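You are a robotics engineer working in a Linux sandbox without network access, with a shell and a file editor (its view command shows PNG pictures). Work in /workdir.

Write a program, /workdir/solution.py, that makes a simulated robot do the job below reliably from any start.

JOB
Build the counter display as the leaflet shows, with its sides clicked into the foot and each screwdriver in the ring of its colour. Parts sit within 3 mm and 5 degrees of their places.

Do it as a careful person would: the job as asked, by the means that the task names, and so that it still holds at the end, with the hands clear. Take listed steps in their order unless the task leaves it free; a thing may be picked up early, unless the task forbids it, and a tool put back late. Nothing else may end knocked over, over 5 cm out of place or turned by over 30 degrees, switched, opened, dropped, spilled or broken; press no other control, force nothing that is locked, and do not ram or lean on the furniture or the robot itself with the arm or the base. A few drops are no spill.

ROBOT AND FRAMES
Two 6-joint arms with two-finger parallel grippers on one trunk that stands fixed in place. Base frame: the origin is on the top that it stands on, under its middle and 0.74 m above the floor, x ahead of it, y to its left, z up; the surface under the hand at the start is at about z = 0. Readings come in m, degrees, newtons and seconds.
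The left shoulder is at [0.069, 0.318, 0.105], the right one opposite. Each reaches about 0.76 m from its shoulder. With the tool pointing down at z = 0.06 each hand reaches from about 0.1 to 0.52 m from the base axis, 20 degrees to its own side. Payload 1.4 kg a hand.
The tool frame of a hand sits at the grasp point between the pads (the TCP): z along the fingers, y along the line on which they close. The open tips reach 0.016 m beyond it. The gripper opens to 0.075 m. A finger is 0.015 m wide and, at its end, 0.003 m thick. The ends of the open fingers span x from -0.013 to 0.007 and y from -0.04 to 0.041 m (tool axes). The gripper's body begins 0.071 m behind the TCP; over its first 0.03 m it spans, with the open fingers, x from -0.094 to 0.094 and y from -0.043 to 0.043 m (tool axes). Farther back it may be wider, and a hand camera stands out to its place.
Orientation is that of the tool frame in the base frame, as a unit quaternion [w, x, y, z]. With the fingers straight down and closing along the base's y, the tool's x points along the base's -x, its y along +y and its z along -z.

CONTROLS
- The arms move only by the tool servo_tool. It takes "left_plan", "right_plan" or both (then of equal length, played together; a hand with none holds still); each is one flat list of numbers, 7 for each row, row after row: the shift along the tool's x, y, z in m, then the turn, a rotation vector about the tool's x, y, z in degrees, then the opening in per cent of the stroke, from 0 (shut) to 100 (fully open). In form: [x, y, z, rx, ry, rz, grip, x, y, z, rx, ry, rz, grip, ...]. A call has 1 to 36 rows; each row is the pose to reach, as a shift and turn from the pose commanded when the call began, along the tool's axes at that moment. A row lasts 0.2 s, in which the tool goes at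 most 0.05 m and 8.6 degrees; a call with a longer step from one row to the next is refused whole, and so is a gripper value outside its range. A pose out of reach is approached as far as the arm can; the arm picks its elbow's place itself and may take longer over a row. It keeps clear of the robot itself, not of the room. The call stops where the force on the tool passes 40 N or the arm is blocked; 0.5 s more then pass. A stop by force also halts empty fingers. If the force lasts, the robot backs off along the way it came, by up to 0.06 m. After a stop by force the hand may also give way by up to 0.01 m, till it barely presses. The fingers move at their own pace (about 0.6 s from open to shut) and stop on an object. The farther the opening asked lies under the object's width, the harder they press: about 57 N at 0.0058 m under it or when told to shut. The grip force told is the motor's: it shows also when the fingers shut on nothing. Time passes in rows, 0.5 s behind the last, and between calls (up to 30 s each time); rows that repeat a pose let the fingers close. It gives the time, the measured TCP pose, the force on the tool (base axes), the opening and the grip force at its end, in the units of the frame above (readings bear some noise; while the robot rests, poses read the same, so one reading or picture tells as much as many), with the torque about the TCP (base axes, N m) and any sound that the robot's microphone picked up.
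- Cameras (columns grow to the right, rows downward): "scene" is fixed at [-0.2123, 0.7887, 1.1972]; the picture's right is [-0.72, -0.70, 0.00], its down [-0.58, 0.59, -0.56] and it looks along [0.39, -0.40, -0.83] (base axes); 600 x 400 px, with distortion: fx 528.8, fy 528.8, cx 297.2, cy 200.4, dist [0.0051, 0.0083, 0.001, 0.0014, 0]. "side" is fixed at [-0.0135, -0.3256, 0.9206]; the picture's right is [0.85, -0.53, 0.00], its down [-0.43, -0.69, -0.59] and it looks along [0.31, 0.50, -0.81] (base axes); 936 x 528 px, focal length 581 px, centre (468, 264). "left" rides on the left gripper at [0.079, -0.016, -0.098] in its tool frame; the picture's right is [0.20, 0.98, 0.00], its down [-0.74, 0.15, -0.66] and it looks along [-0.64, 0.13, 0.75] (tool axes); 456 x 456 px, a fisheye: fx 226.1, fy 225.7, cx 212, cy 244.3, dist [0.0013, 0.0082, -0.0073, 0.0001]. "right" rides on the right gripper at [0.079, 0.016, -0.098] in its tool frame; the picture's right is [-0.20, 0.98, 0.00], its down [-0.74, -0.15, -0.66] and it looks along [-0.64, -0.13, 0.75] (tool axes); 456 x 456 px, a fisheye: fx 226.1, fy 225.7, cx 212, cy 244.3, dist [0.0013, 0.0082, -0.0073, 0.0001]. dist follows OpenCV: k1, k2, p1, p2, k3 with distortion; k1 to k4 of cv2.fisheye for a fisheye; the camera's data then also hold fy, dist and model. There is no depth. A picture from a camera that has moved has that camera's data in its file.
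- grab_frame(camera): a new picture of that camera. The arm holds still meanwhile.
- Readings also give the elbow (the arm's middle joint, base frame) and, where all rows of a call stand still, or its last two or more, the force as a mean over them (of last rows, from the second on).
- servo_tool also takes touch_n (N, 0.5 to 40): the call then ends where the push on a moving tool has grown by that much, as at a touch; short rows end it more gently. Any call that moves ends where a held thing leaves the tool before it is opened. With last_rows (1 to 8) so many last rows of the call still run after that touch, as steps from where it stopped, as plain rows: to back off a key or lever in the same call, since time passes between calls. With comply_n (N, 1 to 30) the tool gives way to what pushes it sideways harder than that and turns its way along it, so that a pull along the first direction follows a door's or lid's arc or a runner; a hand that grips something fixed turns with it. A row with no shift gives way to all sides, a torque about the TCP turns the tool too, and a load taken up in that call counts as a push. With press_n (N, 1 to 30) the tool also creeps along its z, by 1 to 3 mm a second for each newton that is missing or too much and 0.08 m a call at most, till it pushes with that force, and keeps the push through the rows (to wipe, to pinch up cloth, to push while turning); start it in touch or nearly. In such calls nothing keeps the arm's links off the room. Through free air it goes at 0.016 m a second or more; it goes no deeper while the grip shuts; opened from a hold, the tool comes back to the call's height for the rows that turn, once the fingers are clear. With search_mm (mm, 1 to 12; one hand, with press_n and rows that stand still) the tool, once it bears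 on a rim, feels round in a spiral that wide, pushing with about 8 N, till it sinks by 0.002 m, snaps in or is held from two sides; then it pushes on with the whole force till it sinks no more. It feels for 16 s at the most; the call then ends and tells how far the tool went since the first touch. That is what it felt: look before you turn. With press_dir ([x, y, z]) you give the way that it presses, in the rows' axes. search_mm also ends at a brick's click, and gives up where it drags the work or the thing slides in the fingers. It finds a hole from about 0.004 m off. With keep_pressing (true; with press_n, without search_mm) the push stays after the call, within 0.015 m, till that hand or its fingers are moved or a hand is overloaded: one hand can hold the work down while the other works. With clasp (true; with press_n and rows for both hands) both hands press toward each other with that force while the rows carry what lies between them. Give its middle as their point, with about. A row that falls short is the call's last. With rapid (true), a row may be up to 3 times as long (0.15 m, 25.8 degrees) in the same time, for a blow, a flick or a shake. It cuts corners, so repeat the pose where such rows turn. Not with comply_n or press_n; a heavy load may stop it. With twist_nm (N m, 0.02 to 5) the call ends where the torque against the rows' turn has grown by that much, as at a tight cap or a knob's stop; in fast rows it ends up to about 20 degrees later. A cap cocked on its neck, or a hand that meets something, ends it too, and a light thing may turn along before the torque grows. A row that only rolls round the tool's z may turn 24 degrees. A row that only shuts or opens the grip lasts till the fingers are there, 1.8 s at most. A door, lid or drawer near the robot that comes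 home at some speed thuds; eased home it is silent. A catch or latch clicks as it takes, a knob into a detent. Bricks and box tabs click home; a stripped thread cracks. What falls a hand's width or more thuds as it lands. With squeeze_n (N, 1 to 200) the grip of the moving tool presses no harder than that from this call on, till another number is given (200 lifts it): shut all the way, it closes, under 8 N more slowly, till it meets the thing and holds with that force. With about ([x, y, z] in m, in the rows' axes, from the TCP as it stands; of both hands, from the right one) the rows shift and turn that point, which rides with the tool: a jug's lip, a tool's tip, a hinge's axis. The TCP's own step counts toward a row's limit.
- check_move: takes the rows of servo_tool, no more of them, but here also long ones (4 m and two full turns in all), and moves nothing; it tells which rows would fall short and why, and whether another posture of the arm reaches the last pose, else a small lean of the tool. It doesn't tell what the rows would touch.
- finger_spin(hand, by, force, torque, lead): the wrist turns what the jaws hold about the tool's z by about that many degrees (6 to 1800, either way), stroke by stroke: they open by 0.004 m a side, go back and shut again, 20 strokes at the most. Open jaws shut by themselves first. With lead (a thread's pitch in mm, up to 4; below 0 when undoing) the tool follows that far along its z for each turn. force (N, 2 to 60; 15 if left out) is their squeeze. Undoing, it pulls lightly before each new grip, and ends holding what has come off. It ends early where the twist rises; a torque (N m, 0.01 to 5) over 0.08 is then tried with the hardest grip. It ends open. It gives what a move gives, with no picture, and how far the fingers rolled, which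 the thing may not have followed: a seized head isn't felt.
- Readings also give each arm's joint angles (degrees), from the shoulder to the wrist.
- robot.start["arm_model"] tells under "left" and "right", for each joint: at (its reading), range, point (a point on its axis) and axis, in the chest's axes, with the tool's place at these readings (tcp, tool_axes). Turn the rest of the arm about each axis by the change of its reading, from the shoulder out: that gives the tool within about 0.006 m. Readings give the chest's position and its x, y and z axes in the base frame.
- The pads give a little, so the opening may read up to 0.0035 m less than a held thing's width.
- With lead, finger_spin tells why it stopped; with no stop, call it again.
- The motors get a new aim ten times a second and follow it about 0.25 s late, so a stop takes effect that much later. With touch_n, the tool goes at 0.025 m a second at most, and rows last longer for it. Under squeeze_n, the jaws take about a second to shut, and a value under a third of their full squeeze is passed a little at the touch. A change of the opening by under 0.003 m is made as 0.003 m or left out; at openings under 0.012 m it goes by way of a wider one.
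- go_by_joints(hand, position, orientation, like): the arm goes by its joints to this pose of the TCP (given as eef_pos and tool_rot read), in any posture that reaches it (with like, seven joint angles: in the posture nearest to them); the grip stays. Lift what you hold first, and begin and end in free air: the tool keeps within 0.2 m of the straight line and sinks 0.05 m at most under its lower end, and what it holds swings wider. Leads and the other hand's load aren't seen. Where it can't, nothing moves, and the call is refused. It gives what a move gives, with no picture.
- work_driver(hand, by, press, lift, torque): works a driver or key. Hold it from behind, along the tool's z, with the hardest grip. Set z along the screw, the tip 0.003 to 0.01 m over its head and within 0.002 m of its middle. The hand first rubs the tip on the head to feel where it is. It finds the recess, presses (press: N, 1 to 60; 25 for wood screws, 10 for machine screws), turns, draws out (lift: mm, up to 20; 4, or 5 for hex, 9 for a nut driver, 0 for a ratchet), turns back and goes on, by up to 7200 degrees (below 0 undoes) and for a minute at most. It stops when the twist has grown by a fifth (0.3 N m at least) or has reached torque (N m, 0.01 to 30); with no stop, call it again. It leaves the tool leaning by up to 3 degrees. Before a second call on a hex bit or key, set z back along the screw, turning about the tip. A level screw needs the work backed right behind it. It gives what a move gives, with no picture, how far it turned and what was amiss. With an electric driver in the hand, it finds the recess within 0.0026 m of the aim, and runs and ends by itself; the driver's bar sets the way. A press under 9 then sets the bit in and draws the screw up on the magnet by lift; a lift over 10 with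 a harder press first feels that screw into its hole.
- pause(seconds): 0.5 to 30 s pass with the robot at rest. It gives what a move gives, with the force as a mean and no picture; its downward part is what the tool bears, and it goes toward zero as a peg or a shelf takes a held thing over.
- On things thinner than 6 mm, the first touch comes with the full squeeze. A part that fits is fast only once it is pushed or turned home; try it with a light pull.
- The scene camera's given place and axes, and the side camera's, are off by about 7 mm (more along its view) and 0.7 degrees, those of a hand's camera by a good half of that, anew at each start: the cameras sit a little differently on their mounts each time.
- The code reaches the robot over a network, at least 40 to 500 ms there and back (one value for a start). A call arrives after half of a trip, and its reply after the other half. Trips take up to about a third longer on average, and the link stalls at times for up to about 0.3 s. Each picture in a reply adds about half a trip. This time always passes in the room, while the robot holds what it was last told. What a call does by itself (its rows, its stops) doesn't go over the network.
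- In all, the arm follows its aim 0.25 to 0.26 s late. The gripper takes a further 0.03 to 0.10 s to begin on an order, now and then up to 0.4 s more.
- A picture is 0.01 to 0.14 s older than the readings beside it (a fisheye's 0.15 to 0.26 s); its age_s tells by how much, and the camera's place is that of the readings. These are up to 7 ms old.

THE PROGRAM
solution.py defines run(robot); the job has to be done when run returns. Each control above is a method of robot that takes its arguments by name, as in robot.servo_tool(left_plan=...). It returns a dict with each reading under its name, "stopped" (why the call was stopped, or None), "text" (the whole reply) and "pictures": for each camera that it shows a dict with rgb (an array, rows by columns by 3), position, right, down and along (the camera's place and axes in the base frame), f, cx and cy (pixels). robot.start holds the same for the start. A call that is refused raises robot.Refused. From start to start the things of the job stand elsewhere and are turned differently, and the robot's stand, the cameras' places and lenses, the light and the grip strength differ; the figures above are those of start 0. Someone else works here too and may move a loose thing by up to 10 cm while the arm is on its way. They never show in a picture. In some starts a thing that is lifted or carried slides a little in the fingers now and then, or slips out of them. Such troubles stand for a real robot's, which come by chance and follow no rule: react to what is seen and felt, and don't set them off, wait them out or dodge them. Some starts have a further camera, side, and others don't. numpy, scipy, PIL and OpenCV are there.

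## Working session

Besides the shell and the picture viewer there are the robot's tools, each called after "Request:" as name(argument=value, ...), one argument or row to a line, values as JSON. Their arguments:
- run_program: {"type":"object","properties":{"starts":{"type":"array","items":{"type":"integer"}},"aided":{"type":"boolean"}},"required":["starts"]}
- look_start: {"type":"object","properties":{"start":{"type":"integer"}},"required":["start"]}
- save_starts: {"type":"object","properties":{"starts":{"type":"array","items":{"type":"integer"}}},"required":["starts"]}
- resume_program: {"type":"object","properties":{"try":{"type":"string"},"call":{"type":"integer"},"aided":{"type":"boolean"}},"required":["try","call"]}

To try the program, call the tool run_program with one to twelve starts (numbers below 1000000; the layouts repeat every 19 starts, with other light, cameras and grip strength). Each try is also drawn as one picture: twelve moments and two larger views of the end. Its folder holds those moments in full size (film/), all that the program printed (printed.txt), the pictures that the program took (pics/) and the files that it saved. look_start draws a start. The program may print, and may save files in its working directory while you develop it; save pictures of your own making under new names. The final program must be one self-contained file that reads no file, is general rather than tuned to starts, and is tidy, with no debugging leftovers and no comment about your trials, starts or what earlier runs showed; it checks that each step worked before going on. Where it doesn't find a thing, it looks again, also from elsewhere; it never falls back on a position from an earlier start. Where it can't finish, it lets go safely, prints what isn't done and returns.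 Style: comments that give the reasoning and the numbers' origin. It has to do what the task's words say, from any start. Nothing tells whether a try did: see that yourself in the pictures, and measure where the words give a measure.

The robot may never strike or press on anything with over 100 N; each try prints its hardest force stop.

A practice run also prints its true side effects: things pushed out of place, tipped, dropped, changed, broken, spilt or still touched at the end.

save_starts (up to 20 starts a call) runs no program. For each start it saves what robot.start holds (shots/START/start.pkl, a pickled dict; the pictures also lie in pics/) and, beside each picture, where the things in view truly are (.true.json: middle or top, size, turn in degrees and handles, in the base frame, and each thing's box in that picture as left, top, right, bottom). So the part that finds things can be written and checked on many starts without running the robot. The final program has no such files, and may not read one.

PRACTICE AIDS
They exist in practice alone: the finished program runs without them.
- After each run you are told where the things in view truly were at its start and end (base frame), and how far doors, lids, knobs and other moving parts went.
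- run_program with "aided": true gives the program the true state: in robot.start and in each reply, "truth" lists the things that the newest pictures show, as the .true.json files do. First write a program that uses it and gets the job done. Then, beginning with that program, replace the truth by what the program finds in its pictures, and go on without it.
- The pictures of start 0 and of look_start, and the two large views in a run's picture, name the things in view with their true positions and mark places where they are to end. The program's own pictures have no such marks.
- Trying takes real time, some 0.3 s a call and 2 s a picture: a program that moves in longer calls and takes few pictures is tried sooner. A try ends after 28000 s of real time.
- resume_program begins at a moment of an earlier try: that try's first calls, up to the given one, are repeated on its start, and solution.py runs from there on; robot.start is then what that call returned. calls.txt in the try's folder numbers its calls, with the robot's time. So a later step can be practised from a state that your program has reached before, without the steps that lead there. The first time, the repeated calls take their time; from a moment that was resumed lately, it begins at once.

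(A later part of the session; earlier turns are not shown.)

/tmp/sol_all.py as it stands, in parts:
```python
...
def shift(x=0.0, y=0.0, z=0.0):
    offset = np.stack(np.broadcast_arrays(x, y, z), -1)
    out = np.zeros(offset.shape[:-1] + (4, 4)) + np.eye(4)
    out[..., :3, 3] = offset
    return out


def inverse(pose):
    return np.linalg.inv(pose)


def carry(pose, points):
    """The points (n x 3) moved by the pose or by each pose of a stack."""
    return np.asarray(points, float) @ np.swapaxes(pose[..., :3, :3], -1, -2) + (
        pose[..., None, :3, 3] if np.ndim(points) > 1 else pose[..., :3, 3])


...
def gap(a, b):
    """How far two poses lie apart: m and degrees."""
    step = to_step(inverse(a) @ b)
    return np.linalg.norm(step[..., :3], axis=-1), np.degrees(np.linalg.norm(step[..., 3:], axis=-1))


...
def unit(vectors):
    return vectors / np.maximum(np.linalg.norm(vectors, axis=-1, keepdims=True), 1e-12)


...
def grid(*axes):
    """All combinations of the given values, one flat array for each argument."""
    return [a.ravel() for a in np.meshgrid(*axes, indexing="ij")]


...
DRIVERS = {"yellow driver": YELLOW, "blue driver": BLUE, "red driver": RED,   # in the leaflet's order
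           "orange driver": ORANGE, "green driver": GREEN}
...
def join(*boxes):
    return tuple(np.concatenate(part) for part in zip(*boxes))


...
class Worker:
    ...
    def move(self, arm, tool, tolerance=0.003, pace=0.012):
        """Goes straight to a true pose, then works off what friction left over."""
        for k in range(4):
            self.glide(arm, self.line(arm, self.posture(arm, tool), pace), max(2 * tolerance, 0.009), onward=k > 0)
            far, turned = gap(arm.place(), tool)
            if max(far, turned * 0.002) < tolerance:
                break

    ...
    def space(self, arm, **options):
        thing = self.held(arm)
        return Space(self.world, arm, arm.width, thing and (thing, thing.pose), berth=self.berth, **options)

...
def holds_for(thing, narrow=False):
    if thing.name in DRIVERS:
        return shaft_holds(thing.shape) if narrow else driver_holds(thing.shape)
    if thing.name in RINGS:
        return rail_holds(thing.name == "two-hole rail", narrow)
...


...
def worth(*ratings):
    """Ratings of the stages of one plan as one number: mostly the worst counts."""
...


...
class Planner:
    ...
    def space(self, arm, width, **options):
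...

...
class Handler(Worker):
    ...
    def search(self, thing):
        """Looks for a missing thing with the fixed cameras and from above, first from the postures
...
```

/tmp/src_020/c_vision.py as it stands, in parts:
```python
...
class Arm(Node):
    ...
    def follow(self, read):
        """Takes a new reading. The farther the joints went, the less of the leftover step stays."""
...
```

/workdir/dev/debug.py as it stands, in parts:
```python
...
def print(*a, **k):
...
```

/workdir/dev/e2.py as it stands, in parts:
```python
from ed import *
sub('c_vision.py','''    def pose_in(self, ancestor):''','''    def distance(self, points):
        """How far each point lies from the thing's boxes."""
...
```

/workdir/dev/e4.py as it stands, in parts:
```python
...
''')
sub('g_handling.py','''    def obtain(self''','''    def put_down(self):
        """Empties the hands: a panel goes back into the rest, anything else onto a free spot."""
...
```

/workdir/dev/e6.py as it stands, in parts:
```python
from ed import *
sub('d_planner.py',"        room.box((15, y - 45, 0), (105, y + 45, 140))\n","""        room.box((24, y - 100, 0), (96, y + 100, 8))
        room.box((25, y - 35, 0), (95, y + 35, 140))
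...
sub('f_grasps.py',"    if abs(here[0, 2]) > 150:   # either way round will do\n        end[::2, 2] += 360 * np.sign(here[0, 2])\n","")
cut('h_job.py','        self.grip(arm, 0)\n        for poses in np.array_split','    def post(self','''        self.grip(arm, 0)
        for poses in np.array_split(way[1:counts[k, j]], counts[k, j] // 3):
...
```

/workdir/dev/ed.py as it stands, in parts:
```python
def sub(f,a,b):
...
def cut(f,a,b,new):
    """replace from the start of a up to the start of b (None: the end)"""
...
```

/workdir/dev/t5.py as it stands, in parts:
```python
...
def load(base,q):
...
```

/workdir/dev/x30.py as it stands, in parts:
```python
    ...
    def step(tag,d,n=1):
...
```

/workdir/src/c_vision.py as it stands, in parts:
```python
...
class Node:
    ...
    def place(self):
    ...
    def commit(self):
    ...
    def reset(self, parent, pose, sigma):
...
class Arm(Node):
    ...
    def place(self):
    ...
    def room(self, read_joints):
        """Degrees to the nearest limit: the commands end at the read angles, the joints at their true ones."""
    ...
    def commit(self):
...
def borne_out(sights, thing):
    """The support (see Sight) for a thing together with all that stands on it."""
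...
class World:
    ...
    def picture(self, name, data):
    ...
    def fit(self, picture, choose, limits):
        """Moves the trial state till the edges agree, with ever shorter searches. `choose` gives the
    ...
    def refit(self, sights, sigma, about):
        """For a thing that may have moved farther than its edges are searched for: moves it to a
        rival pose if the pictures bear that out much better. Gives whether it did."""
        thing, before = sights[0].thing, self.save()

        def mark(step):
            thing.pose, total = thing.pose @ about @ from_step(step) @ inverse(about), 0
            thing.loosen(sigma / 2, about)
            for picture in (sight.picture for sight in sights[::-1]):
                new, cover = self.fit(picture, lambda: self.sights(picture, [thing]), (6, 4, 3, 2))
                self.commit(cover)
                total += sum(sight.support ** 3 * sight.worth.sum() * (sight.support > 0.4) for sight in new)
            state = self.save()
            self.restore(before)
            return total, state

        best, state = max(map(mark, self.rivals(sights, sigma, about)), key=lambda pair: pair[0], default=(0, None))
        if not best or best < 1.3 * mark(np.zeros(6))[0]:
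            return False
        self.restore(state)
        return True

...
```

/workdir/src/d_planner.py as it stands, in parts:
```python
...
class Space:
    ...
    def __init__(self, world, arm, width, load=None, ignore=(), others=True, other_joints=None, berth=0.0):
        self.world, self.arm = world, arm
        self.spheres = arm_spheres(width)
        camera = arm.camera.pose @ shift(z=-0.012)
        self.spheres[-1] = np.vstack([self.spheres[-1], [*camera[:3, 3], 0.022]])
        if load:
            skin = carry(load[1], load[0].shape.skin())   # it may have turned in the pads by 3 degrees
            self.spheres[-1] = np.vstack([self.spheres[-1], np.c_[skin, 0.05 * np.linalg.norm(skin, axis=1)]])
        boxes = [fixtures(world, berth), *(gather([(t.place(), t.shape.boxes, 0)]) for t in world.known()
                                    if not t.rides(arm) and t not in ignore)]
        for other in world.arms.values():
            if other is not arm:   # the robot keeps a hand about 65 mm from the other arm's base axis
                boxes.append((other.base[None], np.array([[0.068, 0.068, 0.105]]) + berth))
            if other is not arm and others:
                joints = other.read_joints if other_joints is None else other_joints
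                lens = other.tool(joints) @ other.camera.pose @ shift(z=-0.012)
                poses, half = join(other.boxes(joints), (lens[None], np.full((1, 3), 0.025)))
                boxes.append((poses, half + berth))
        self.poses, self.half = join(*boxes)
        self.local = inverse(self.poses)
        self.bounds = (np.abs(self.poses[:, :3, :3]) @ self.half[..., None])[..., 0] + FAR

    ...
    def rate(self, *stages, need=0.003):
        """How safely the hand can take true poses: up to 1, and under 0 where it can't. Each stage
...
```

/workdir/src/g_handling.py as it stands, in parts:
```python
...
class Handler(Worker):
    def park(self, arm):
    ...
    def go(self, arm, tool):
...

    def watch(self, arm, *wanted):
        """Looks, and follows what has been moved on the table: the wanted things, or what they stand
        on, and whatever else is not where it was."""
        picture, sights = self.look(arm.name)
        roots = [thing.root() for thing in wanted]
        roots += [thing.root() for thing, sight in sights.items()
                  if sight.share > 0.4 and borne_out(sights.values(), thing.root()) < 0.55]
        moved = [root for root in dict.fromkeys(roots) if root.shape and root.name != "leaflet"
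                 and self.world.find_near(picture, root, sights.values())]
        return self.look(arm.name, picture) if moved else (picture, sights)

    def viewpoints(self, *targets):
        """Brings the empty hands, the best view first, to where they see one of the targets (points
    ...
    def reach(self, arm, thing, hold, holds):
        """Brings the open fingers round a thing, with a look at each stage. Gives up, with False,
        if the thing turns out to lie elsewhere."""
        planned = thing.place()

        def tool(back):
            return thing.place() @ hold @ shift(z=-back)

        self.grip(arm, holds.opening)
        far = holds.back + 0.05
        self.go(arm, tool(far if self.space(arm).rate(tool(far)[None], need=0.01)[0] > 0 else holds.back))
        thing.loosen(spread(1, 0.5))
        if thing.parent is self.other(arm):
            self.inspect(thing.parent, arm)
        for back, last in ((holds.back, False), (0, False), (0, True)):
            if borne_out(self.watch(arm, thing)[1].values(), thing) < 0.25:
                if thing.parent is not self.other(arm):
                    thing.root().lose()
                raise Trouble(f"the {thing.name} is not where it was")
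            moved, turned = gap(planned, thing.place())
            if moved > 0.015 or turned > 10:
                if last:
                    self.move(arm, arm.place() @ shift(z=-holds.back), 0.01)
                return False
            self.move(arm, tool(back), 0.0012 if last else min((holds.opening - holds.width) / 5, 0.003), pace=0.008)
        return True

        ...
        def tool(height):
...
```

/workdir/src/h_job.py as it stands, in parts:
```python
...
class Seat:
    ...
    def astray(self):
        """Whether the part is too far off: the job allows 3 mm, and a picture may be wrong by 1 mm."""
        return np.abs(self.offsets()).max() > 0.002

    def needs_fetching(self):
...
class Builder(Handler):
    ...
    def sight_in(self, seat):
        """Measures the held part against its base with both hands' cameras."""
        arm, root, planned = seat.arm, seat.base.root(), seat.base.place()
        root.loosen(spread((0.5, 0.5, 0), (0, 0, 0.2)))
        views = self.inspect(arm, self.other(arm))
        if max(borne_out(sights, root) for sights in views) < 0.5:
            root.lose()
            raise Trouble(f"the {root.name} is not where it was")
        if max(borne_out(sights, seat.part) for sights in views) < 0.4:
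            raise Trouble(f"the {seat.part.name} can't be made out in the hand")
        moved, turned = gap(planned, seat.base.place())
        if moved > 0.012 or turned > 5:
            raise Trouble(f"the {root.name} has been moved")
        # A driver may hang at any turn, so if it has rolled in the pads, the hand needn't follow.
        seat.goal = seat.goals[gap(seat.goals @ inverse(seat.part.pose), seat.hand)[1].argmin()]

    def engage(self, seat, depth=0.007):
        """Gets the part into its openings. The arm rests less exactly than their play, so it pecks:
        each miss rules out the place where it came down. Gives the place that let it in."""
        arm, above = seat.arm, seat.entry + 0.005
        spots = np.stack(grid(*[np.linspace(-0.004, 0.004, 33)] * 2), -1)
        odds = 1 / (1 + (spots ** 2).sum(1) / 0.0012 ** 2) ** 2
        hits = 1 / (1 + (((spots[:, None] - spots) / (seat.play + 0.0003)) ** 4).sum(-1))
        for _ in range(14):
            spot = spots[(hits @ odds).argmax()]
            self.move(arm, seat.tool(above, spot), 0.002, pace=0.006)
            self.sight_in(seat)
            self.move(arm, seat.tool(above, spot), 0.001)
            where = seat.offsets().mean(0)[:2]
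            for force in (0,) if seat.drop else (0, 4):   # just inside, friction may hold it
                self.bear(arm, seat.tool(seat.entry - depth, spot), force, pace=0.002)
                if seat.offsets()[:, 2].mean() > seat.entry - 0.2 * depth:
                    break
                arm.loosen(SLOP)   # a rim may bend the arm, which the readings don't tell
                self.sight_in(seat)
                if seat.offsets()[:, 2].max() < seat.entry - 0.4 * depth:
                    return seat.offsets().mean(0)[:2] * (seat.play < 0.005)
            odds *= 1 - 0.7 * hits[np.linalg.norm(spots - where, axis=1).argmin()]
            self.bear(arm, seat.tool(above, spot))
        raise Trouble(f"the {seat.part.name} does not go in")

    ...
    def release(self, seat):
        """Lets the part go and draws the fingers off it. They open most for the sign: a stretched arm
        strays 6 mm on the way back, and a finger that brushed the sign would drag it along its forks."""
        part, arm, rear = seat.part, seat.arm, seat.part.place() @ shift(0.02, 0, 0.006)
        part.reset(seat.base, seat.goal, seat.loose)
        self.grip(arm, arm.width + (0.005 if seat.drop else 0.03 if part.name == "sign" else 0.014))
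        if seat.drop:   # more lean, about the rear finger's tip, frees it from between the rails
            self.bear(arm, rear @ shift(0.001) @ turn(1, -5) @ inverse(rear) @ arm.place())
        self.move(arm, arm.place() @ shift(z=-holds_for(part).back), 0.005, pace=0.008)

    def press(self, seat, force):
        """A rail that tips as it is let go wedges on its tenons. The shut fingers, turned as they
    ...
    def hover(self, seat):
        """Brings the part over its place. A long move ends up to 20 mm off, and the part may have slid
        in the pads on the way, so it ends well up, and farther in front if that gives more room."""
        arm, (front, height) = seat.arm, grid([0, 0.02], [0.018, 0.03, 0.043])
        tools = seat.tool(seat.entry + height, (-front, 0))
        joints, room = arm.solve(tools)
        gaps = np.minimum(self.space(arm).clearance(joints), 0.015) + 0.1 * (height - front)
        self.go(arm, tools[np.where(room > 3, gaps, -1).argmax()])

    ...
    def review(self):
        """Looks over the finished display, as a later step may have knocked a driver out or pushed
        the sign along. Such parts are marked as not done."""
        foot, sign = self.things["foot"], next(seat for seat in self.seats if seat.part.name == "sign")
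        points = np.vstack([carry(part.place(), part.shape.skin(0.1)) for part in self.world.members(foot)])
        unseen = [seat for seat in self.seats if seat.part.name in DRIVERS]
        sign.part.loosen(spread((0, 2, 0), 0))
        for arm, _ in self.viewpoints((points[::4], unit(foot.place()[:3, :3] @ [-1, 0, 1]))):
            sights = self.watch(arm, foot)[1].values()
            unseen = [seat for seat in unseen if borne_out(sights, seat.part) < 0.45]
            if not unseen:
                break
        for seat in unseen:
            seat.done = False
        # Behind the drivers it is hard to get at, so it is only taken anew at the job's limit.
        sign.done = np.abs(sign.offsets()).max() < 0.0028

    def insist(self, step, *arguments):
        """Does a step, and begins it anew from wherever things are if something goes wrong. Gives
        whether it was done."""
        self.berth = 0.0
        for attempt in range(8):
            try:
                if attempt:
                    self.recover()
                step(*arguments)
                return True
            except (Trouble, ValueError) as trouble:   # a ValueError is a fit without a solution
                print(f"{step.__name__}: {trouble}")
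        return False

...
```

```bash
cd /workdir; cat > dev/t134.py <<'E'
import glob,re,numpy as np
out=[]
for d in sorted(glob.glob('runs/0[56][0-9]_start*')):
    try: L=open(d+'/log.txt').read().split('\n')
    except: continue
    on=False;seen=None
    for l in L:
        if l.startswith('INSTALL'): on=l.startswith('INSTALL sign')
        if not on: continue
        v=lambda l:np.array(re.search(r'\[([^\]]*)\]',l).group(1).split(),float)
        if 'seen' in l: seen=v(l)
        if 'confirm' in l and seen is not None: out.append((d[5:],seen[1],*v(l)))
A=np.array([o[1:] for o in out]);print(len(A),'seen sd',A[:,0].std(),'conf y sd',A[:,2].std(),'shift sd',(A[:,2]-A[:,0]).std())
for o in out:
    if np.abs(o[2:]).max()>1.25: print(o[0],np.array(o[1:]))
E
python3 dev/t134.py; awk '/INSTALL yellow/,/does not go in/' runs/067_start150/log.txt | grep "seen\|bear\|PICK" | cut -c1-110 | head -40;  awk '/INSTALL sign/,/jams/' runs/067_start160/log.txt | grep "seen\|bear\|PICK" | cut -c1-130 | head -20
```

```text
66 seen sd 0.4761940672827993 conf y sd 2.5087157529519515 shift sd 2.381143882499412
051_start100 [-0.2  0.2  3.3 -0.7 -0.1  3.3 -0.8]
051_start109 [ 0.1  0.3  3.2 -0.3  0.3  3.2 -0.1]
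051_start109 [-0.5 -0.   3.7 -0.6  0.1  3.7 -0.3]
051_start110 [ 0.1 -0.   4.  -0.5  0.3  4.  -0.6]
056_start117 [-0.4  0.2 -2.  -0.6  0.2 -2.  -0.3]
056_start122 [-0.8  0.5 -1.4 -0.9  0.5 -1.4 -0.9]
059_start137 [ -0.9   0.3 -18.6  -1.    1.6 -18.6  -1.4]
067_start154 [ 0.1 -0.4  0.1 -1.2  1.9  0.1 -2. ]
067_start158 [-0.8  0.3 -1.3 -0.1  0.4 -1.3 -0.5]
 PICK yellow driver left at [12.  3. 61.] z [-0.87 -0.2  -0.45] x [-0.44 -0.1   0.89]
     seen [ -1.1   0.8 115.4] rot [-0.1 -0.8  0.5]
     seen [ -1.   20.3 105.5] rot [-6.9 -0.1  2.5]
     bear (0,) [ 1.9 -2.  98.2] rot [0.6 0.3 0.1] F [ 0.  -2.8  1.6]
     seen [-0.4 -1.7 99.4] rot [0.4 0.  1.2]
     bear (4,) [ 1.5 -1.8 97.6] rot [0.7 0.6 0.3] F [-0.8 -2.1  5.6]
     seen [ 1.1 -0.3 99.1] rot [ 0.5  0.7 -8.6]
     bear () [ -0.2  -0.2 102.8] rot [ 0.3 -0.7  0.3] F [-0.3  1.7 -2.8]
     seen [  4.    0.9 103.6] rot [0.2 0.3 9.2]
     bear (0,) [ 0.9 -0.9 98.5] rot [0.7 0.3 0.2] F [ 0.   2.8 -1.3]
     seen [-3.9 -1.5 99.1] rot [ 0.6 -0.6  0.7]
     bear (4,) [-1.4 -1.8 97.3] rot [ 0.9  0.  -0. ] F [-1.2  1.   4.1]
     seen [-3.9 -1.  98.9] rot [ 0.6 -0.7 -8.9]
     bear () [ -1.1  -1.  105.1] rot [ 0.6 -0.6  0.1] F [-0.7  1.9 -1.4]
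     seen [  3.3   0.7 105.6] rot [0.3 0.3 8.9]
     bear (0,) [ 0.2 -3.2 98.2] rot [1.1 0.2 0.1] F [-0.2  2.6 -0.9]
     seen [-4.3 -3.5 98.8] rot [ 1.  -0.5 -9. ]
     bear (4,) [-1.6 -3.4 97. ] rot [ 1.8 -0.5  0.1] F [-1.1  1.5  3.2]
     seen [ 0.1 -1.4 98.3] rot [1.  0.1 9.4]
     bear () [ -0.1   0.3 103.6] rot [-0.4 -0.2 -0.1] F [ 0.1 -1.7 -0.7]
     seen [ -4.7  -0.7 104.9] rot [-0.6 -0.8 -9.1]
     bear (0,) [ 2.8 -0.5 98.4] rot [0.3 0.8 0.2] F [-1.6 -2.8  2.6]
     seen [ 6.3  2.5 98.8] rot [-0.4  1.5 -0.1]
     bear (4,) [ 4.5  1.  96.8] rot [0.1 1.  0.2] F [-0.1 -0.6  4.8]
     seen [ 7.3  1.  98.1] rot [0.3 1.8 8.8]
     bear () [  3.6   1.7 105.4] rot [-1.2  0.8  0.4] F [-0.1 -2.9 -0.1]
     seen [ -6.   -1.8 104. ] rot [-0.6 -1.1 -8.8]
     bear (0,) [ 4.2 -0.5 99.7] rot [0.2 0.9 0.3] F [ 0.5 -2.9  2.4]
     bear () [  4.   -0.1 108. ] rot [0.1 0.9 0.3] F [-0.6  1.8 -2.3]
     seen [  4.8  -0.4 104.5] rot [0.  1.  8.7]
     bear (0,) [ 3.   1.4 98.4] rot [0.2 0.5 0.1] F [-0.3 -1.4  2.1]
     seen [-1.5  1.1 98.5] rot [ 0.  -0.4 -9.3]
     bear (4,) [ 0.   0.8 96.1] rot [ 1.3 -0.5  0.2] F [-0.9  2.6  3.3]
     seen [ 4.1  0.  97.8] rot [1.9 0.5 9.7]
     bear () [  2.5   1.3 105.7] rot [0.  0.2 0.2] F [-0.3 -2.3  1.1]
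     seen [ -6.   -0.3 106.1] rot [ 0.2 -1.1  0.4]
     bear (0,) [  0.1  -1.6 100.3] rot [0.6 0.7 0.2] F [ 0.4 -1.1  1.3]
     bear () [ -1.2  -0.2 108.3] rot [0.2 0.5 0.3] F [-0.1  2.3 -1.8]
     seen [ -0.3  -1.1 106.2] rot [-0.1 -0.1 -8.4]
     bear (0,) [ 4.4 -1.  99. ] rot [0.4 0.7 0. ] F [ 1.1 -9.6  5. ]
 PICK sign left at [  0. -10.  98.] z [ 0.   -0.34 -0.94] x [-0.    0.94 -0.34]
     seen [-2.8  2.1 61.4 -0.8  2.2 68.4] rot [ 1.8 -0.7  0.5]
     seen [-1.   0.7 36.3 -0.1  0.7 37.6] rot [0.3 0.4 0.2]
     bear (0,) [-0.8 -0.9 31.4 -0.6 -0.9 30.6] rot [-0.2  0.1  0.1] F [6.1 5.1 0.5]
     seen [ 1.1 -0.9 30.5  0.8 -0.9 29.4] rot [-0.3  0.  -0.1]
     bear (np.float64(0.0),) [ 1.8 -1.2 26.9  1.3 -1.2 24.2] rot [-0.7  0.6 -0.1] F [-0.3 -0.5 -0.2]
     bear () [ 2.2 -0.4 32.8  1.4 -0.4 34.8] rot [ 0.5 -0.7 -0.2] F [ 0.1 -0.1 -0.8]
     seen [ 1.9 -1.2 76.   1.2 -1.2 76.8] rot [ 0.2 -0.4 -0.2]
     seen [-0.9  1.7 37.1 -0.5  1.7 37.1] rot [-0.   0.2  0.1]
     bear (0,) [ 0.5 -0.6 33.   0.2 -0.6 31.9] rot [-0.3  0.1 -0.1] F [ 1.9  1.2 -0.9]
     seen [-0.6  0.2 32.8 -0.6  0.2 32.1] rot [-0.2  0.  -0. ]
     bear (4,) [-1.5 -2.9  4.2 -1.  -2.8 11.5] rot [ 1.9 -1.7  0.1] F [-1.4 -1.6  1.8]
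     seen [ 0.4 -3.5  6.4  1.1 -3.4 12.3] rot [ 1.6 -1.3  0.2]
     bear (np.float64(0.0),) [ 0.3 -2.7  9.7  0.8 -2.7 11.8] rot [ 0.6 -0.6  0.1] F [ 0.1 -0.6 -2.6]
     bear (1.2,) [ 0.2 -2.7  0.3  0.7 -2.6  1.8] rot [ 0.4 -0.3  0.1] F [1.1 0.8 1.1]
     seen [ 0.5 -3.3 -0.8  1.2 -3.2  1.1] rot [ 0.5 -0.3  0.2]
     bear (1.2,) [ 0.8 -0.5  4.4  0.7 -0.5  4.4] rot [ 0.   0.2 -0. ] F [-2.2 -2.5 -1.9]
     seen [ 0.8 -0.8  3.9  1.3 -0.8  4.1] rot [0.1 0.2 0.1]
     bear (1.2,) [0.7 0.1 6.3 0.7 0.1 5.3] rot [-0.3  0.5 -0. ] F [0.8 0.4 0. ]
     seen [1.  0.  6.3 1.2 0.  5.4] rot [-0.2  0.5  0.1]
```

```bash
cd /workdir; awk '/INSTALL yellow/,/does not go in/' runs/067_start150/log.txt | grep -A42 "yellow_above" | cut -c1-175 | head -44
```

```text
checkpoint yellow_above call 326 time 870.6
  look 131 left c327 t871 [ 1.3 -1.  -0.5 -0.2 -0.1 -0. ] foot:0.16/29 rest:1.00/14 leaflet:0.53/50 sign:0.95/115 first:0.81/53 second:0.93/11 three:0.86/132 two:0.93/60 yello
  look 132 right c328 t871 [-1.3  1.  -0.9 -0.  -0.1  0. ] foot:0.62/20 leaflet:0.68/61 sign:0.84/60 first:0.84/31 second:0.93/97 three:0.80/141 two:0.90/72 yellow:0.68/105 or
     in hand w 0.0241 [ 1.1 -0.5  0.6 -0.1  1.4  0.2]
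     seen [ -1.1   0.8 115.4] rot [-0.1 -0.8  0.5]
  look 133 left c331 t876 [ 0.2  0.5 -0.1 -0.  -0.1  0.1] foot:0.15/30 rest:1.00/15 leaflet:0.54/49 sign:0.96/123 first:0.81/55 second:0.82/9 three:0.80/144 two:0.92/64 yellow
  look 134 right c332 t876 [ 0.1  0.1 -0.2 -0.   0.  -0. ] foot:0.61/20 leaflet:0.67/61 sign:0.85/60 first:0.85/31 second:0.90/97 three:0.79/141 two:0.88/72 yellow:0.53/104 or
     refit yellow driver
  look 135 left c332 t876 [-0.1  0.1  0.   0.  -0.   0. ] foot:0.14/29 yellow:0.25/34 rest:0.98/15 leaflet:0.54/49 sign:0.95/124 first:0.81/55 second:0.82/9 three:0.80/143 two
  look 136 right c332 t876 [ 0.   0.  -0.1 -0.   0.  -0. ] foot:0.61/20 leaflet:0.67/61 sign:0.85/60 first:0.85/31 second:0.90/97 three:0.79/141 two:0.88/72 yellow:0.75/100 or
     in hand w 0.0241 [ 0.2 -1.3  1.   5.   2.8  4.9]
     seen [ -1.   20.3 105.5] rot [-6.9 -0.1  2.5]
     bear (0,) [ 1.9 -2.  98.2] rot [0.6 0.3 0.1] F [ 0.  -2.8  1.6]
  look 137 left c338 t889 [ 0.6  1.2 -0.7 -0.   0.   0.2] foot:0.40/10 yellow:0.23/34 rest:1.00/10 leaflet:0.48/40 sign:0.92/126 first:0.87/56 second:0.58/34 three:0.81/174 tw
  look 138 right c339 t889 [ 0.1  0.  -0.1  0.   0.   0. ] foot:0.61/20 leaflet:0.69/61 sign:0.84/60 first:0.78/31 second:0.90/97 three:0.78/141 two:0.89/72 yellow:0.74/105 or
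     in hand w 0.0241 [ 0.9 -1.9  0.5  6.3  2.6  4.5]
     seen [-0.4 -1.7 99.4] rot [0.4 0.  1.2]
     bear (4,) [ 1.5 -1.8 97.6] rot [0.7 0.6 0.3] F [-0.8 -2.1  5.6]
  look 139 left c341 t895 [-0.4  0.5 -1.4  0.3  0.3  0. ] yellow:0.21/34 foot:0.48/9 rest:1.00/9 leaflet:0.46/39 sign:0.92/126 first:0.84/57 second:0.62/35 three:0.82/175 two:
  look 140 right c342 t895 [ 0.  0. -0.  0.  0. -0.] foot:0.56/20 leaflet:0.69/61 sign:0.85/60 first:0.79/31 second:0.87/97 three:0.76/141 two:0.90/72 yellow:0.68/104 orange:0
     in hand w 0.0241 [ 0.9 -2.4  0.3  7.5  2.4  4.3]
     seen [ 1.1 -0.3 99.1] rot [ 0.5  0.7 -8.6]
     bear () [ -0.2  -0.2 102.8] rot [ 0.3 -0.7  0.3] F [-0.3  1.7 -2.8]
  look 141 left c345 t902 [ 0.1  0.   0.4  0.  -0.1 -0.1] foot:0.33/32 yellow:0.21/36 leaflet:0.55/47 sign:0.92/126 first:0.80/56 second:0.74/26 three:0.85/160 two:0.93/76 blu
  look 142 right c346 t902 [ 0.1 -0.1  0.  -0.   0.  -0. ] foot:0.61/20 leaflet:0.67/61 sign:0.86/60 first:0.79/31 second:0.93/97 three:0.74/141 two:0.91/72 yellow:0.75/100 or
     in hand w 0.0241 [ 1.7 -3.2  1.9  6.3  3.3  4.8]
     seen [  4.    0.9 103.6] rot [0.2 0.3 9.2]
     bear (0,) [ 0.9 -0.9 98.5] rot [0.7 0.3 0.2] F [ 0.   2.8 -1.3]
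  look 143 left c352 t913 [ 0.5  0.4 -0.5 -0.1 -0.   0.1] second:0.43/35 yellow:0.23/36 foot:0.49/11 rest:1.00/12 leaflet:0.45/38 sign:0.94/126 first:0.83/57 three:0.82/172 tw
  look 144 right c353 t913 [ 0.  0. -0. -0.  0.  0.] foot:0.62/20 leaflet:0.68/61 sign:0.84/60 first:0.75/31 second:0.88/97 three:0.76/141 two:0.91/73 yellow:0.70/104 orange:0
     in hand w 0.0241 [ 1.  -3.4 -0.   6.9  2.6  4.7]
     seen [-3.9 -1.5 99.1] rot [ 0.6 -0.6  0.7]
     bear (4,) [-1.4 -1.8 97.3] rot [ 0.9  0.  -0. ] F [-1.2  1.   4.1]
  look 145 left c355 t920 [ 0.1  0.9 -1.6  0.3  0.1 -0. ] yellow:0.17/39 foot:0.51/10 rest:1.00/13 leaflet:0.45/38 sign:0.95/124 first:0.84/57 second:0.46/34 three:0.80/174 tw
  look 146 right c356 t920 [ 0.1 -0.  -0.1  0.  -0.  -0. ] foot:0.58/20 leaflet:0.66/61 sign:0.83/60 first:0.74/31 second:0.88/97 three:0.77/141 two:0.91/72 yellow:0.74/104 or
     in hand w 0.0241 [ 1.3 -3.5 -0.1  8.1  1.8  4.6]
     seen [-3.9 -1.  98.9] rot [ 0.6 -0.7 -8.9]
     bear () [ -1.1  -1.  105.1] rot [ 0.6 -0.6  0.1] F [-0.7  1.9 -1.4]
  look 147 left c359 t927 [ 0.4 -0.3  0.1 -0.1 -0.1 -0.1] yellow:0.19/39 foot:0.58/17 leaflet:0.55/47 sign:0.94/125 first:0.79/56 second:0.60/27 three:0.82/164 two:0.95/77 blu
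  look 148 right c360 t927 [ 0. -0. -0.  0.  0. -0.] foot:0.58/20 leaflet:0.68/61 sign:0.85/60 first:0.74/31 second:0.91/97 three:0.75/141 two:0.91/73 yellow:0.72/100 orange:0
     in hand w 0.0241 [ 2.  -3.9  2.   6.9  2.7  5.3]
     seen [  3.3   0.7 105.6] rot [0.3 0.3 8.9]
     bear (0,) [ 0.2 -3.2 98.2] rot [1.1 0.2 0.1] F [-0.2  2.6 -0.9]
--
```

```bash
cd /workdir; grep "look 13[1-6] " runs/067_start150/log.txt | sed 's/.*\(yellow:[^ ]*\).*/\1/'; python3 dev/tl.py 067_start150 0.68 2 133 134 135 136;  grep -A60 "does not go in" runs/067_start150/log.txt | grep -v "  look" | cut -c1-130 | head -20
```

```text
yellow:0.52/48
yellow:0.68/105
yellow:0.55/48
yellow:0.53/104
yellow:0.25/34
yellow:0.75/100
install: the yellow driver does not go in
INSTALL yellow driver t 1155.6 call 490
checkpoint yellow_above call 492 time 1165.0
     in hand w 0.0241 [ 4.6 -6.2  3.4  5.6 -1.9  9.4]
checkpoint yellow_above call 499 time 1191.2
     in hand w 0.0241 [ 2.2 -6.5  1.1  6.3  1.1  9.1]
     seen [  6.1   3.5 140.3] rot [-0.9  2.5  0.9]
     in hand w 0.0241 [ 3.  -5.6  3.7  3.4 -0.6  8.4]
     seen [ -0.9  -7.9 104.8] rot [ 1.6 -0.9 -2.5]
     bear (0,) [ 1.5 -0.2 97.7] rot [0.2 0.5 0.1] F [-1.3 -1.6  1.7]
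     refit yellow driver
     in hand w 0.0241 [ 1.4 -0.7  4.1 -3.8 -1.5  2.6]
     seen [  6.8 -28.9  98.9] rot [8.3 2.8 6.3]
     bear (4,) [  3.7 -12.6  96.9] rot [2.6 1.7 0.2] F [-0.6  2.8  1.1]
     in hand w 0.0241 [ 1.2 -0.7  4.  -4.3 -1.4  3.1]
     seen [  3.8 -12.9  98.5] rot [ 2.5  2.  -0.3]
     bear () [  1.1  -0.9 107.3] rot [-0.1  0.6 -0. ] F [ 0.   0.5 -1.3]
     in hand w 0.0241 [ 1.2 -0.8  4.4 -4.9 -1.5  3.4]
     seen [ -2.8  -1.8 102.9] rot [-0.  -0.7 -1.4]
     bear (0,) [-0.9  0.8 92.1] rot [-0.3 -0.4  0.1] F [-0.4 -1.4 -0.2]
```

View /workdir/v/a.png

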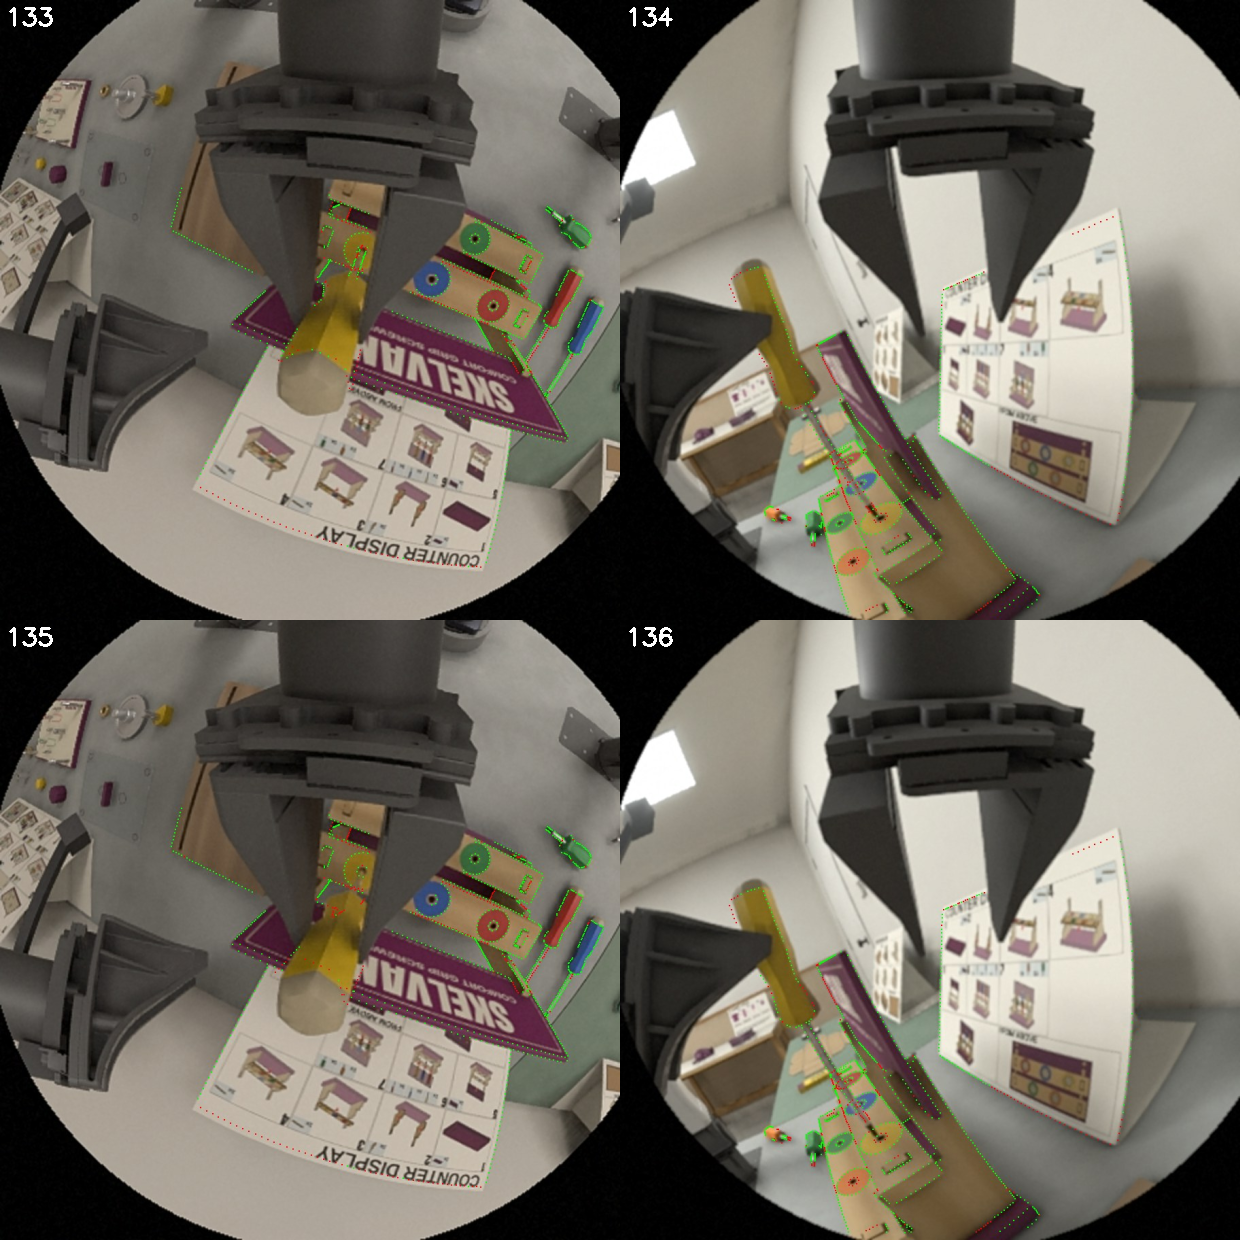

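```bash
cd /workdir; cat > dev/t135.py <<'E'
import glob,re,numpy as np
n=0
for d in sorted(glob.glob('runs/0[56][0-9]_start*')):
    try: L=open(d+'/log.txt').read().split('\n')
    except: continue
    for i,l in enumerate(L):
        if l.startswith('     refit'):
            t=l.split()[1].replace('-hole','')
            aft=[];j=i+1
            while L[j].startswith('  look'): aft.append(L[j]);j+=1
            aft=aft[:2]
            if len(aft)==2 and aft[0].split()[2]==aft[1].split()[2]: aft=aft[:1]
            bef=[next(x for x in L[:i][::-1] if x.startswith('  look') and x.split()[2]==a.split()[2]) for a in aft]
            f=lambda x:(re.search(t+r':([\d.]+)/(\d+)',x) or [0,0,0])
            b=[(float(f(x)[1]),int(f(x)[2])) for x in bef];a=[(float(f(x)[1]),int(f(x)[2])) for x in aft];n+=1
            if any(q[0]<p[0]-0.08 for p,q in zip(b,a)):
                nxt=[x.strip()[:60] for x in L[j:j+14] if 'in hand' in x or 'confirm' in x][:3]
                print(d[5:],aft[0].split()[1],t,b,'->',a,'|',' '.join(re.sub(r'\s+',' ',x.split('[')[1]) for x in nxt))
print(n)
E
python3 dev/t135.py
```

```text
051_start103 81 sign [(0.68, 55), (0.42, 82)] -> [(0.55, 68), (0.97, 72)] |  2.2 0.4 -4.3 0.2 2. 2. ]  0.4 0. -4.3 0.1 0.7 0.6]  0.2 0.1 -2.9 -0.2 2.4 0.3]
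056_start113 114 second [(0.91, 90), (0.05, 143)] -> [(0.81, 104), (0.06, 165)] | -2.3 -1.5 7.4 -0.6 1.8 0. ] -2.2 -1. 4. -0.4 1.1 0. ]
056_start113 123 second [(0.96, 92), (0.11, 127)] -> [(0.82, 102), (0.12, 139)] | -2. -1.2 6.6 -0.5 1.4 -0.1] -2.6 -0.8 1.6 -0.3 1.2 0.1]
056_start113 143 second [(0.99, 89), (0.16, 117)] -> [(0.9, 95), (0.09, 120)] | -2.3 -0.8 1.7 -0.3 0.9 0.1] -2.1 -0.4 -1. -0.2 0.5 0.2]
056_start113 157 second [(1.0, 89), (0.17, 121)] -> [(0.82, 90), (0.1, 128)] | -2.3 -1.2 5.7 -0.5 1.5 -0. ] -2.6 -0.7 1.3 -0.3 1.2 0.1]
056_start113 244 second [(0.98, 89), (0.14, 144)] -> [(0.96, 93), (0.04, 155)] | -2.4 -0.7 0.9 -0.3 0.9 0.2] -2.2 -0.5 -0.4 -0.2 0.7 0.2] -1.6 -0.2 -2.1 -0.1 0. 0.2]
056_start122 152 orange [(0.67, 62), (0.75, 47)] -> [(0.71, 61), (0.66, 48)] |  0.1 -0.2 -0.5 -1.6 -1.1 -0.6] -0.3 -0.2 -0.4 -1.2 0.5 -0.1] -0.6 0. 0.6] rot 
057_start132 215 green [(0.6, 48), (0.53, 33)] -> [(0.79, 52), (0.34, 39)] | -2.2 0.2 0.7 0.7 1.9 -0.3] -0.7 0.2 -0. ] rot 
059_start131 125 yellow [(0.58, 52), (0.52, 96)] -> [(0.36, 46), (0.77, 93)] | -0.4 0. 1.6 0.1 1.1 2.8]  0.4 1.3 -2.3] rot 
060_start149 184 orange [(0.73, 61), (0.76, 29)] -> [(0.79, 58), (0.58, 31)] |  3.7 -3. 1.5] rot   0.1 0. -1.7 -0.2 0.2 -0.3]
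067_start150 135 yellow [(0.55, 48), (0.53, 104)] -> [(0.25, 34), (0.75, 100)] |  0.2 -1.3 1. 5. 2.8 4.9]  0.9 -1.9 0.5 6.3 2.6 4.5]  0.9 -2.4 0.3 7.5 2.4 4.3]
177
```

```bash
cd /workdir; rm -rf src_bak_1930; cp -r src src_bak_1930; cat > /tmp/e1.py <<'E'
exec(open('dev/ed.py').read())
sub('d_planner.py','''            skin = carry(load[1], load[0].shape.skin())   # it may have turned in the pads by 3 degrees
            self.spheres[-1] = np.vstack([self.spheres[-1], np.c_[skin, 0.05 * np.linalg.norm(skin, axis=1)]])
''','''            # It may have turned in the pads by 3 degrees. The sign, held off its middle, may droop by 7.
            skin, sway = carry(load[1], load[0].shape.skin()), np.radians(7 if load[0].name == "sign" else 3)
            self.spheres[-1] = np.vstack([self.spheres[-1], np.c_[skin, sway * np.linalg.norm(skin, axis=1)]])
''')
sub('g_handling.py','''    def watch(self, arm, *wanted):''','''    def behind(self, arm, tool, back, more):
        """The pose that lies `back` behind a tool pose, or `more` farther if there is room."""
        far = tool @ shift(z=-back - more)
        return far if self.space(arm).rate(far[None], need=0.01)[0] > 0 else tool @ shift(z=-back)

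    def watch(self, arm, *wanted):''')
sub('g_handling.py','''        far = holds.back + 0.05
        self.go(arm, tool(far if self.space(arm).rate(tool(far)[None], need=0.01)[0] > 0 else holds.back))
''','''        self.go(arm, self.behind(arm, tool(0), holds.back, 0.05))
''')
sub('h_job.py','''        """Whether the part is too far off: the job allows 3 mm, and a picture may be wrong by 1 mm."""
        return np.abs(self.offsets()).max() > 0.002
''','''        """Whether the part is too far off. The job allows 3 mm, but a picture may be wrong by 1 mm,
        so less is allowed where nothing holds the part: upward, and along the sign's forks."""
        offsets = self.offsets()
        return (np.abs(offsets).max() > 0.003 or offsets[:, 2].max() > 0.002
                or (self.part.name == "sign" and abs(offsets[:, 1].mean()) > 0.0016))

    def pushed_along(self, sight):
        """Follows a sign that has been pushed along its forks, and gives whether that is by about
        3 mm or more. Its printed border can pass for its end, so here colours count, not edges."""
        poses = shift(y=np.linspace(-0.015, 0.015, 61)) @ self.part.pose
        contrast = sight.contrast(inverse(sight.picture.camera.place()) @ self.base.place() @ poses)
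        if contrast.max() > contrast[30] + 7:   # the background alone makes a difference of up to 4
            self.part.reset(self.base, poses[contrast.argmax()], self.loose)
        return np.abs(self.offsets()).max() > 0.0028
''')
sub('h_job.py','''        # A driver may hang at any turn, so if it has rolled in the pads, the hand needn't follow.
        seat.goal = seat.goals[gap(seat.goals @ inverse(seat.part.pose), seat.hand)[1].argmin()]
''','''        # A driver may hang at any turn, so if it has rolled far in the pads, the hand needn't follow.
        turns = gap(seat.goals @ inverse(seat.part.pose), seat.hand)[1] + 4 * (gap(seat.goals, seat.goal)[1] > 1)
        seat.goal = seat.goals[turns.argmin()]
''')
sub('h_job.py','''        """Lets the part go and draws the fingers off it. They open most for the sign: a stretched arm
        strays 6 mm on the way back, and a finger that brushed the sign would drag it along its forks."""
''','''        """Lets the part go and draws the fingers off it. A stretched arm strays up to 10 mm, and a finger
        that brushed the sign would drag it along its forks: there they open most and go farthest, and
        the arm is taken away before the sign is judged."""
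''')
sub('h_job.py','''        self.move(arm, arm.place() @ shift(z=-holds_for(part).back), 0.005, pace=0.008)

    def press''','''        self.move(arm, self.behind(arm, arm.place(), holds_for(part).back, 0.03 * sign), 0.005, pace=0.008)
        if sign:
            self.park(arm)

    def press''')
sub('h_job.py','''        part, arm, rear = seat.part, seat.arm, seat.part.place() @ shift(0.02, 0, 0.006)
''','''        part, arm, rear, sign = seat.part, seat.arm, seat.part.place() @ shift(0.02, 0, 0.006), seat.part.name == "sign"
''')
sub('h_job.py','''0.03 if part.name == "sign" else 0.014''','''0.03 if sign else 0.014''')
sub('h_job.py','''        in the pads on the way, so it ends well up, and farther in front if that gives more room."""
        arm, (front, height) = seat.arm, grid([0, 0.02], [0.018, 0.03, 0.043])
''','''        in the pads on the way, so it ends well up, and farther in front if that gives more room. The
        sign's far end may hang 30 mm low."""
        arm, (front, height) = seat.arm, grid([0, 0.02], [0.018, 0.03, 0.043] + [0.055, 0.067] * (seat.part.name == "sign"))
''')
sub('h_job.py','''        self.sight_in(seat)
        self.sounds = ""
''','''        self.sight_in(seat)
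        lowest = min(seat.offsets(), key=lambda offset: offset[2])
        if lowest[2] < seat.entry:   # it may lie against a rim's side, and to go on would shove the display
            self.move(seat.arm, seat.tool(seat.entry + 0.018, np.clip(2 * lowest[:2], -0.04, 0.04)), 0.006, pace=0.006)
            self.sight_in(seat)
        self.sounds = ""
''')
cut('h_job.py','''        unseen = [seat for seat in self.seats if seat.part.name in DRIVERS]''','''    def insist(''','''        unseen = [seat for seat in self.seats if seat.part.name in DRIVERS]
        for arm, _ in self.viewpoints((points[::4], unit(foot.place()[:3, :3] @ [-1, 0, 1]))):
            sights = self.watch(arm, foot)[1]
            unseen = [seat for seat in unseen if borne_out(sights.values(), seat.part) < 0.45]
            if sign.part in sights and sign.pushed_along(sights[sign.part]):
                sign.done = False
            if not unseen:
                break
        for seat in unseen:
            seat.done = False

''')
sub('c_vision.py','''        rival pose if the pictures bear that out much better. Gives whether it did."""''','''        rival pose if the pictures bear that out much better, and none much worse. Gives whether it did."""''')
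sub('c_vision.py','''            for picture in (sight.picture for sight in sights[::-1]):
                new, cover = self.fit(picture, lambda: self.sights(picture, [thing]), (6, 4, 3, 2))
                self.commit(cover)
                total += sum(sight.support ** 3 * sight.worth.sum() * (sight.support > 0.4) for sight in new)
''','''            for old in sights[::-1]:
                new, cover = self.fit(old.picture, lambda: self.sights(old.picture, [thing]), (6, 4, 3, 2))
                self.commit(cover)
                total += sum(sight.support ** 3 * sight.worth.sum() * (sight.support > 0.4) for sight in new)
                if step.any() and borne_out(new, thing) < old.support - 0.2:
                    total = -np.inf
''')
sub('c_vision.py','''        if not best or best < 1.3''','''        if best <= 0 or best < 1.3''')
E
python3 /tmp/e1.py; cat dev/ed.py; sed -n '/def review/,/def insist/p' src/h_job.py
```

```text
def sub(f,a,b):
    f='/workdir/src/'+f if '/' not in f else f
    s=open(f).read()
    assert s.count(a)==1,(f,a[:60],s.count(a))
    open(f,'w').write(s.replace(a,b))
def cut(f,a,b,new):
    """replace from the start of a up to the start of b (None: the end)"""
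    f='/workdir/src/'+f if '/' not in f else f
    s=open(f).read()
    assert s.count(a)==1,(f,a[:60],s.count(a))
    i=s.index(a);j=len(s) if b is None else s.index(b,i+1)
    open(f,'w').write(s[:i]+new+s[j:])
    def review(self):
        """Looks over the finished display, as a later step may have knocked a driver out or pushed
        the sign along. Such parts are marked as not done."""
        foot, sign = self.things["foot"], next(seat for seat in self.seats if seat.part.name == "sign")
        points = np.vstack([carry(part.place(), part.shape.skin(0.1)) for part in self.world.members(foot)])
        unseen = [seat for seat in self.seats if seat.part.name in DRIVERS]
        for arm, _ in self.viewpoints((points[::4], unit(foot.place()[:3, :3] @ [-1, 0, 1]))):
            sights = self.watch(arm, foot)[1]
            unseen = [seat for seat in unseen if borne_out(sights.values(), seat.part) < 0.45]
            if sign.part in sights and sign.pushed_along(sights[sign.part]):
                sign.done = False
            if not unseen:
                break
        for seat in unseen:
            seat.done = False

    def insist(self, step, *arguments):
```

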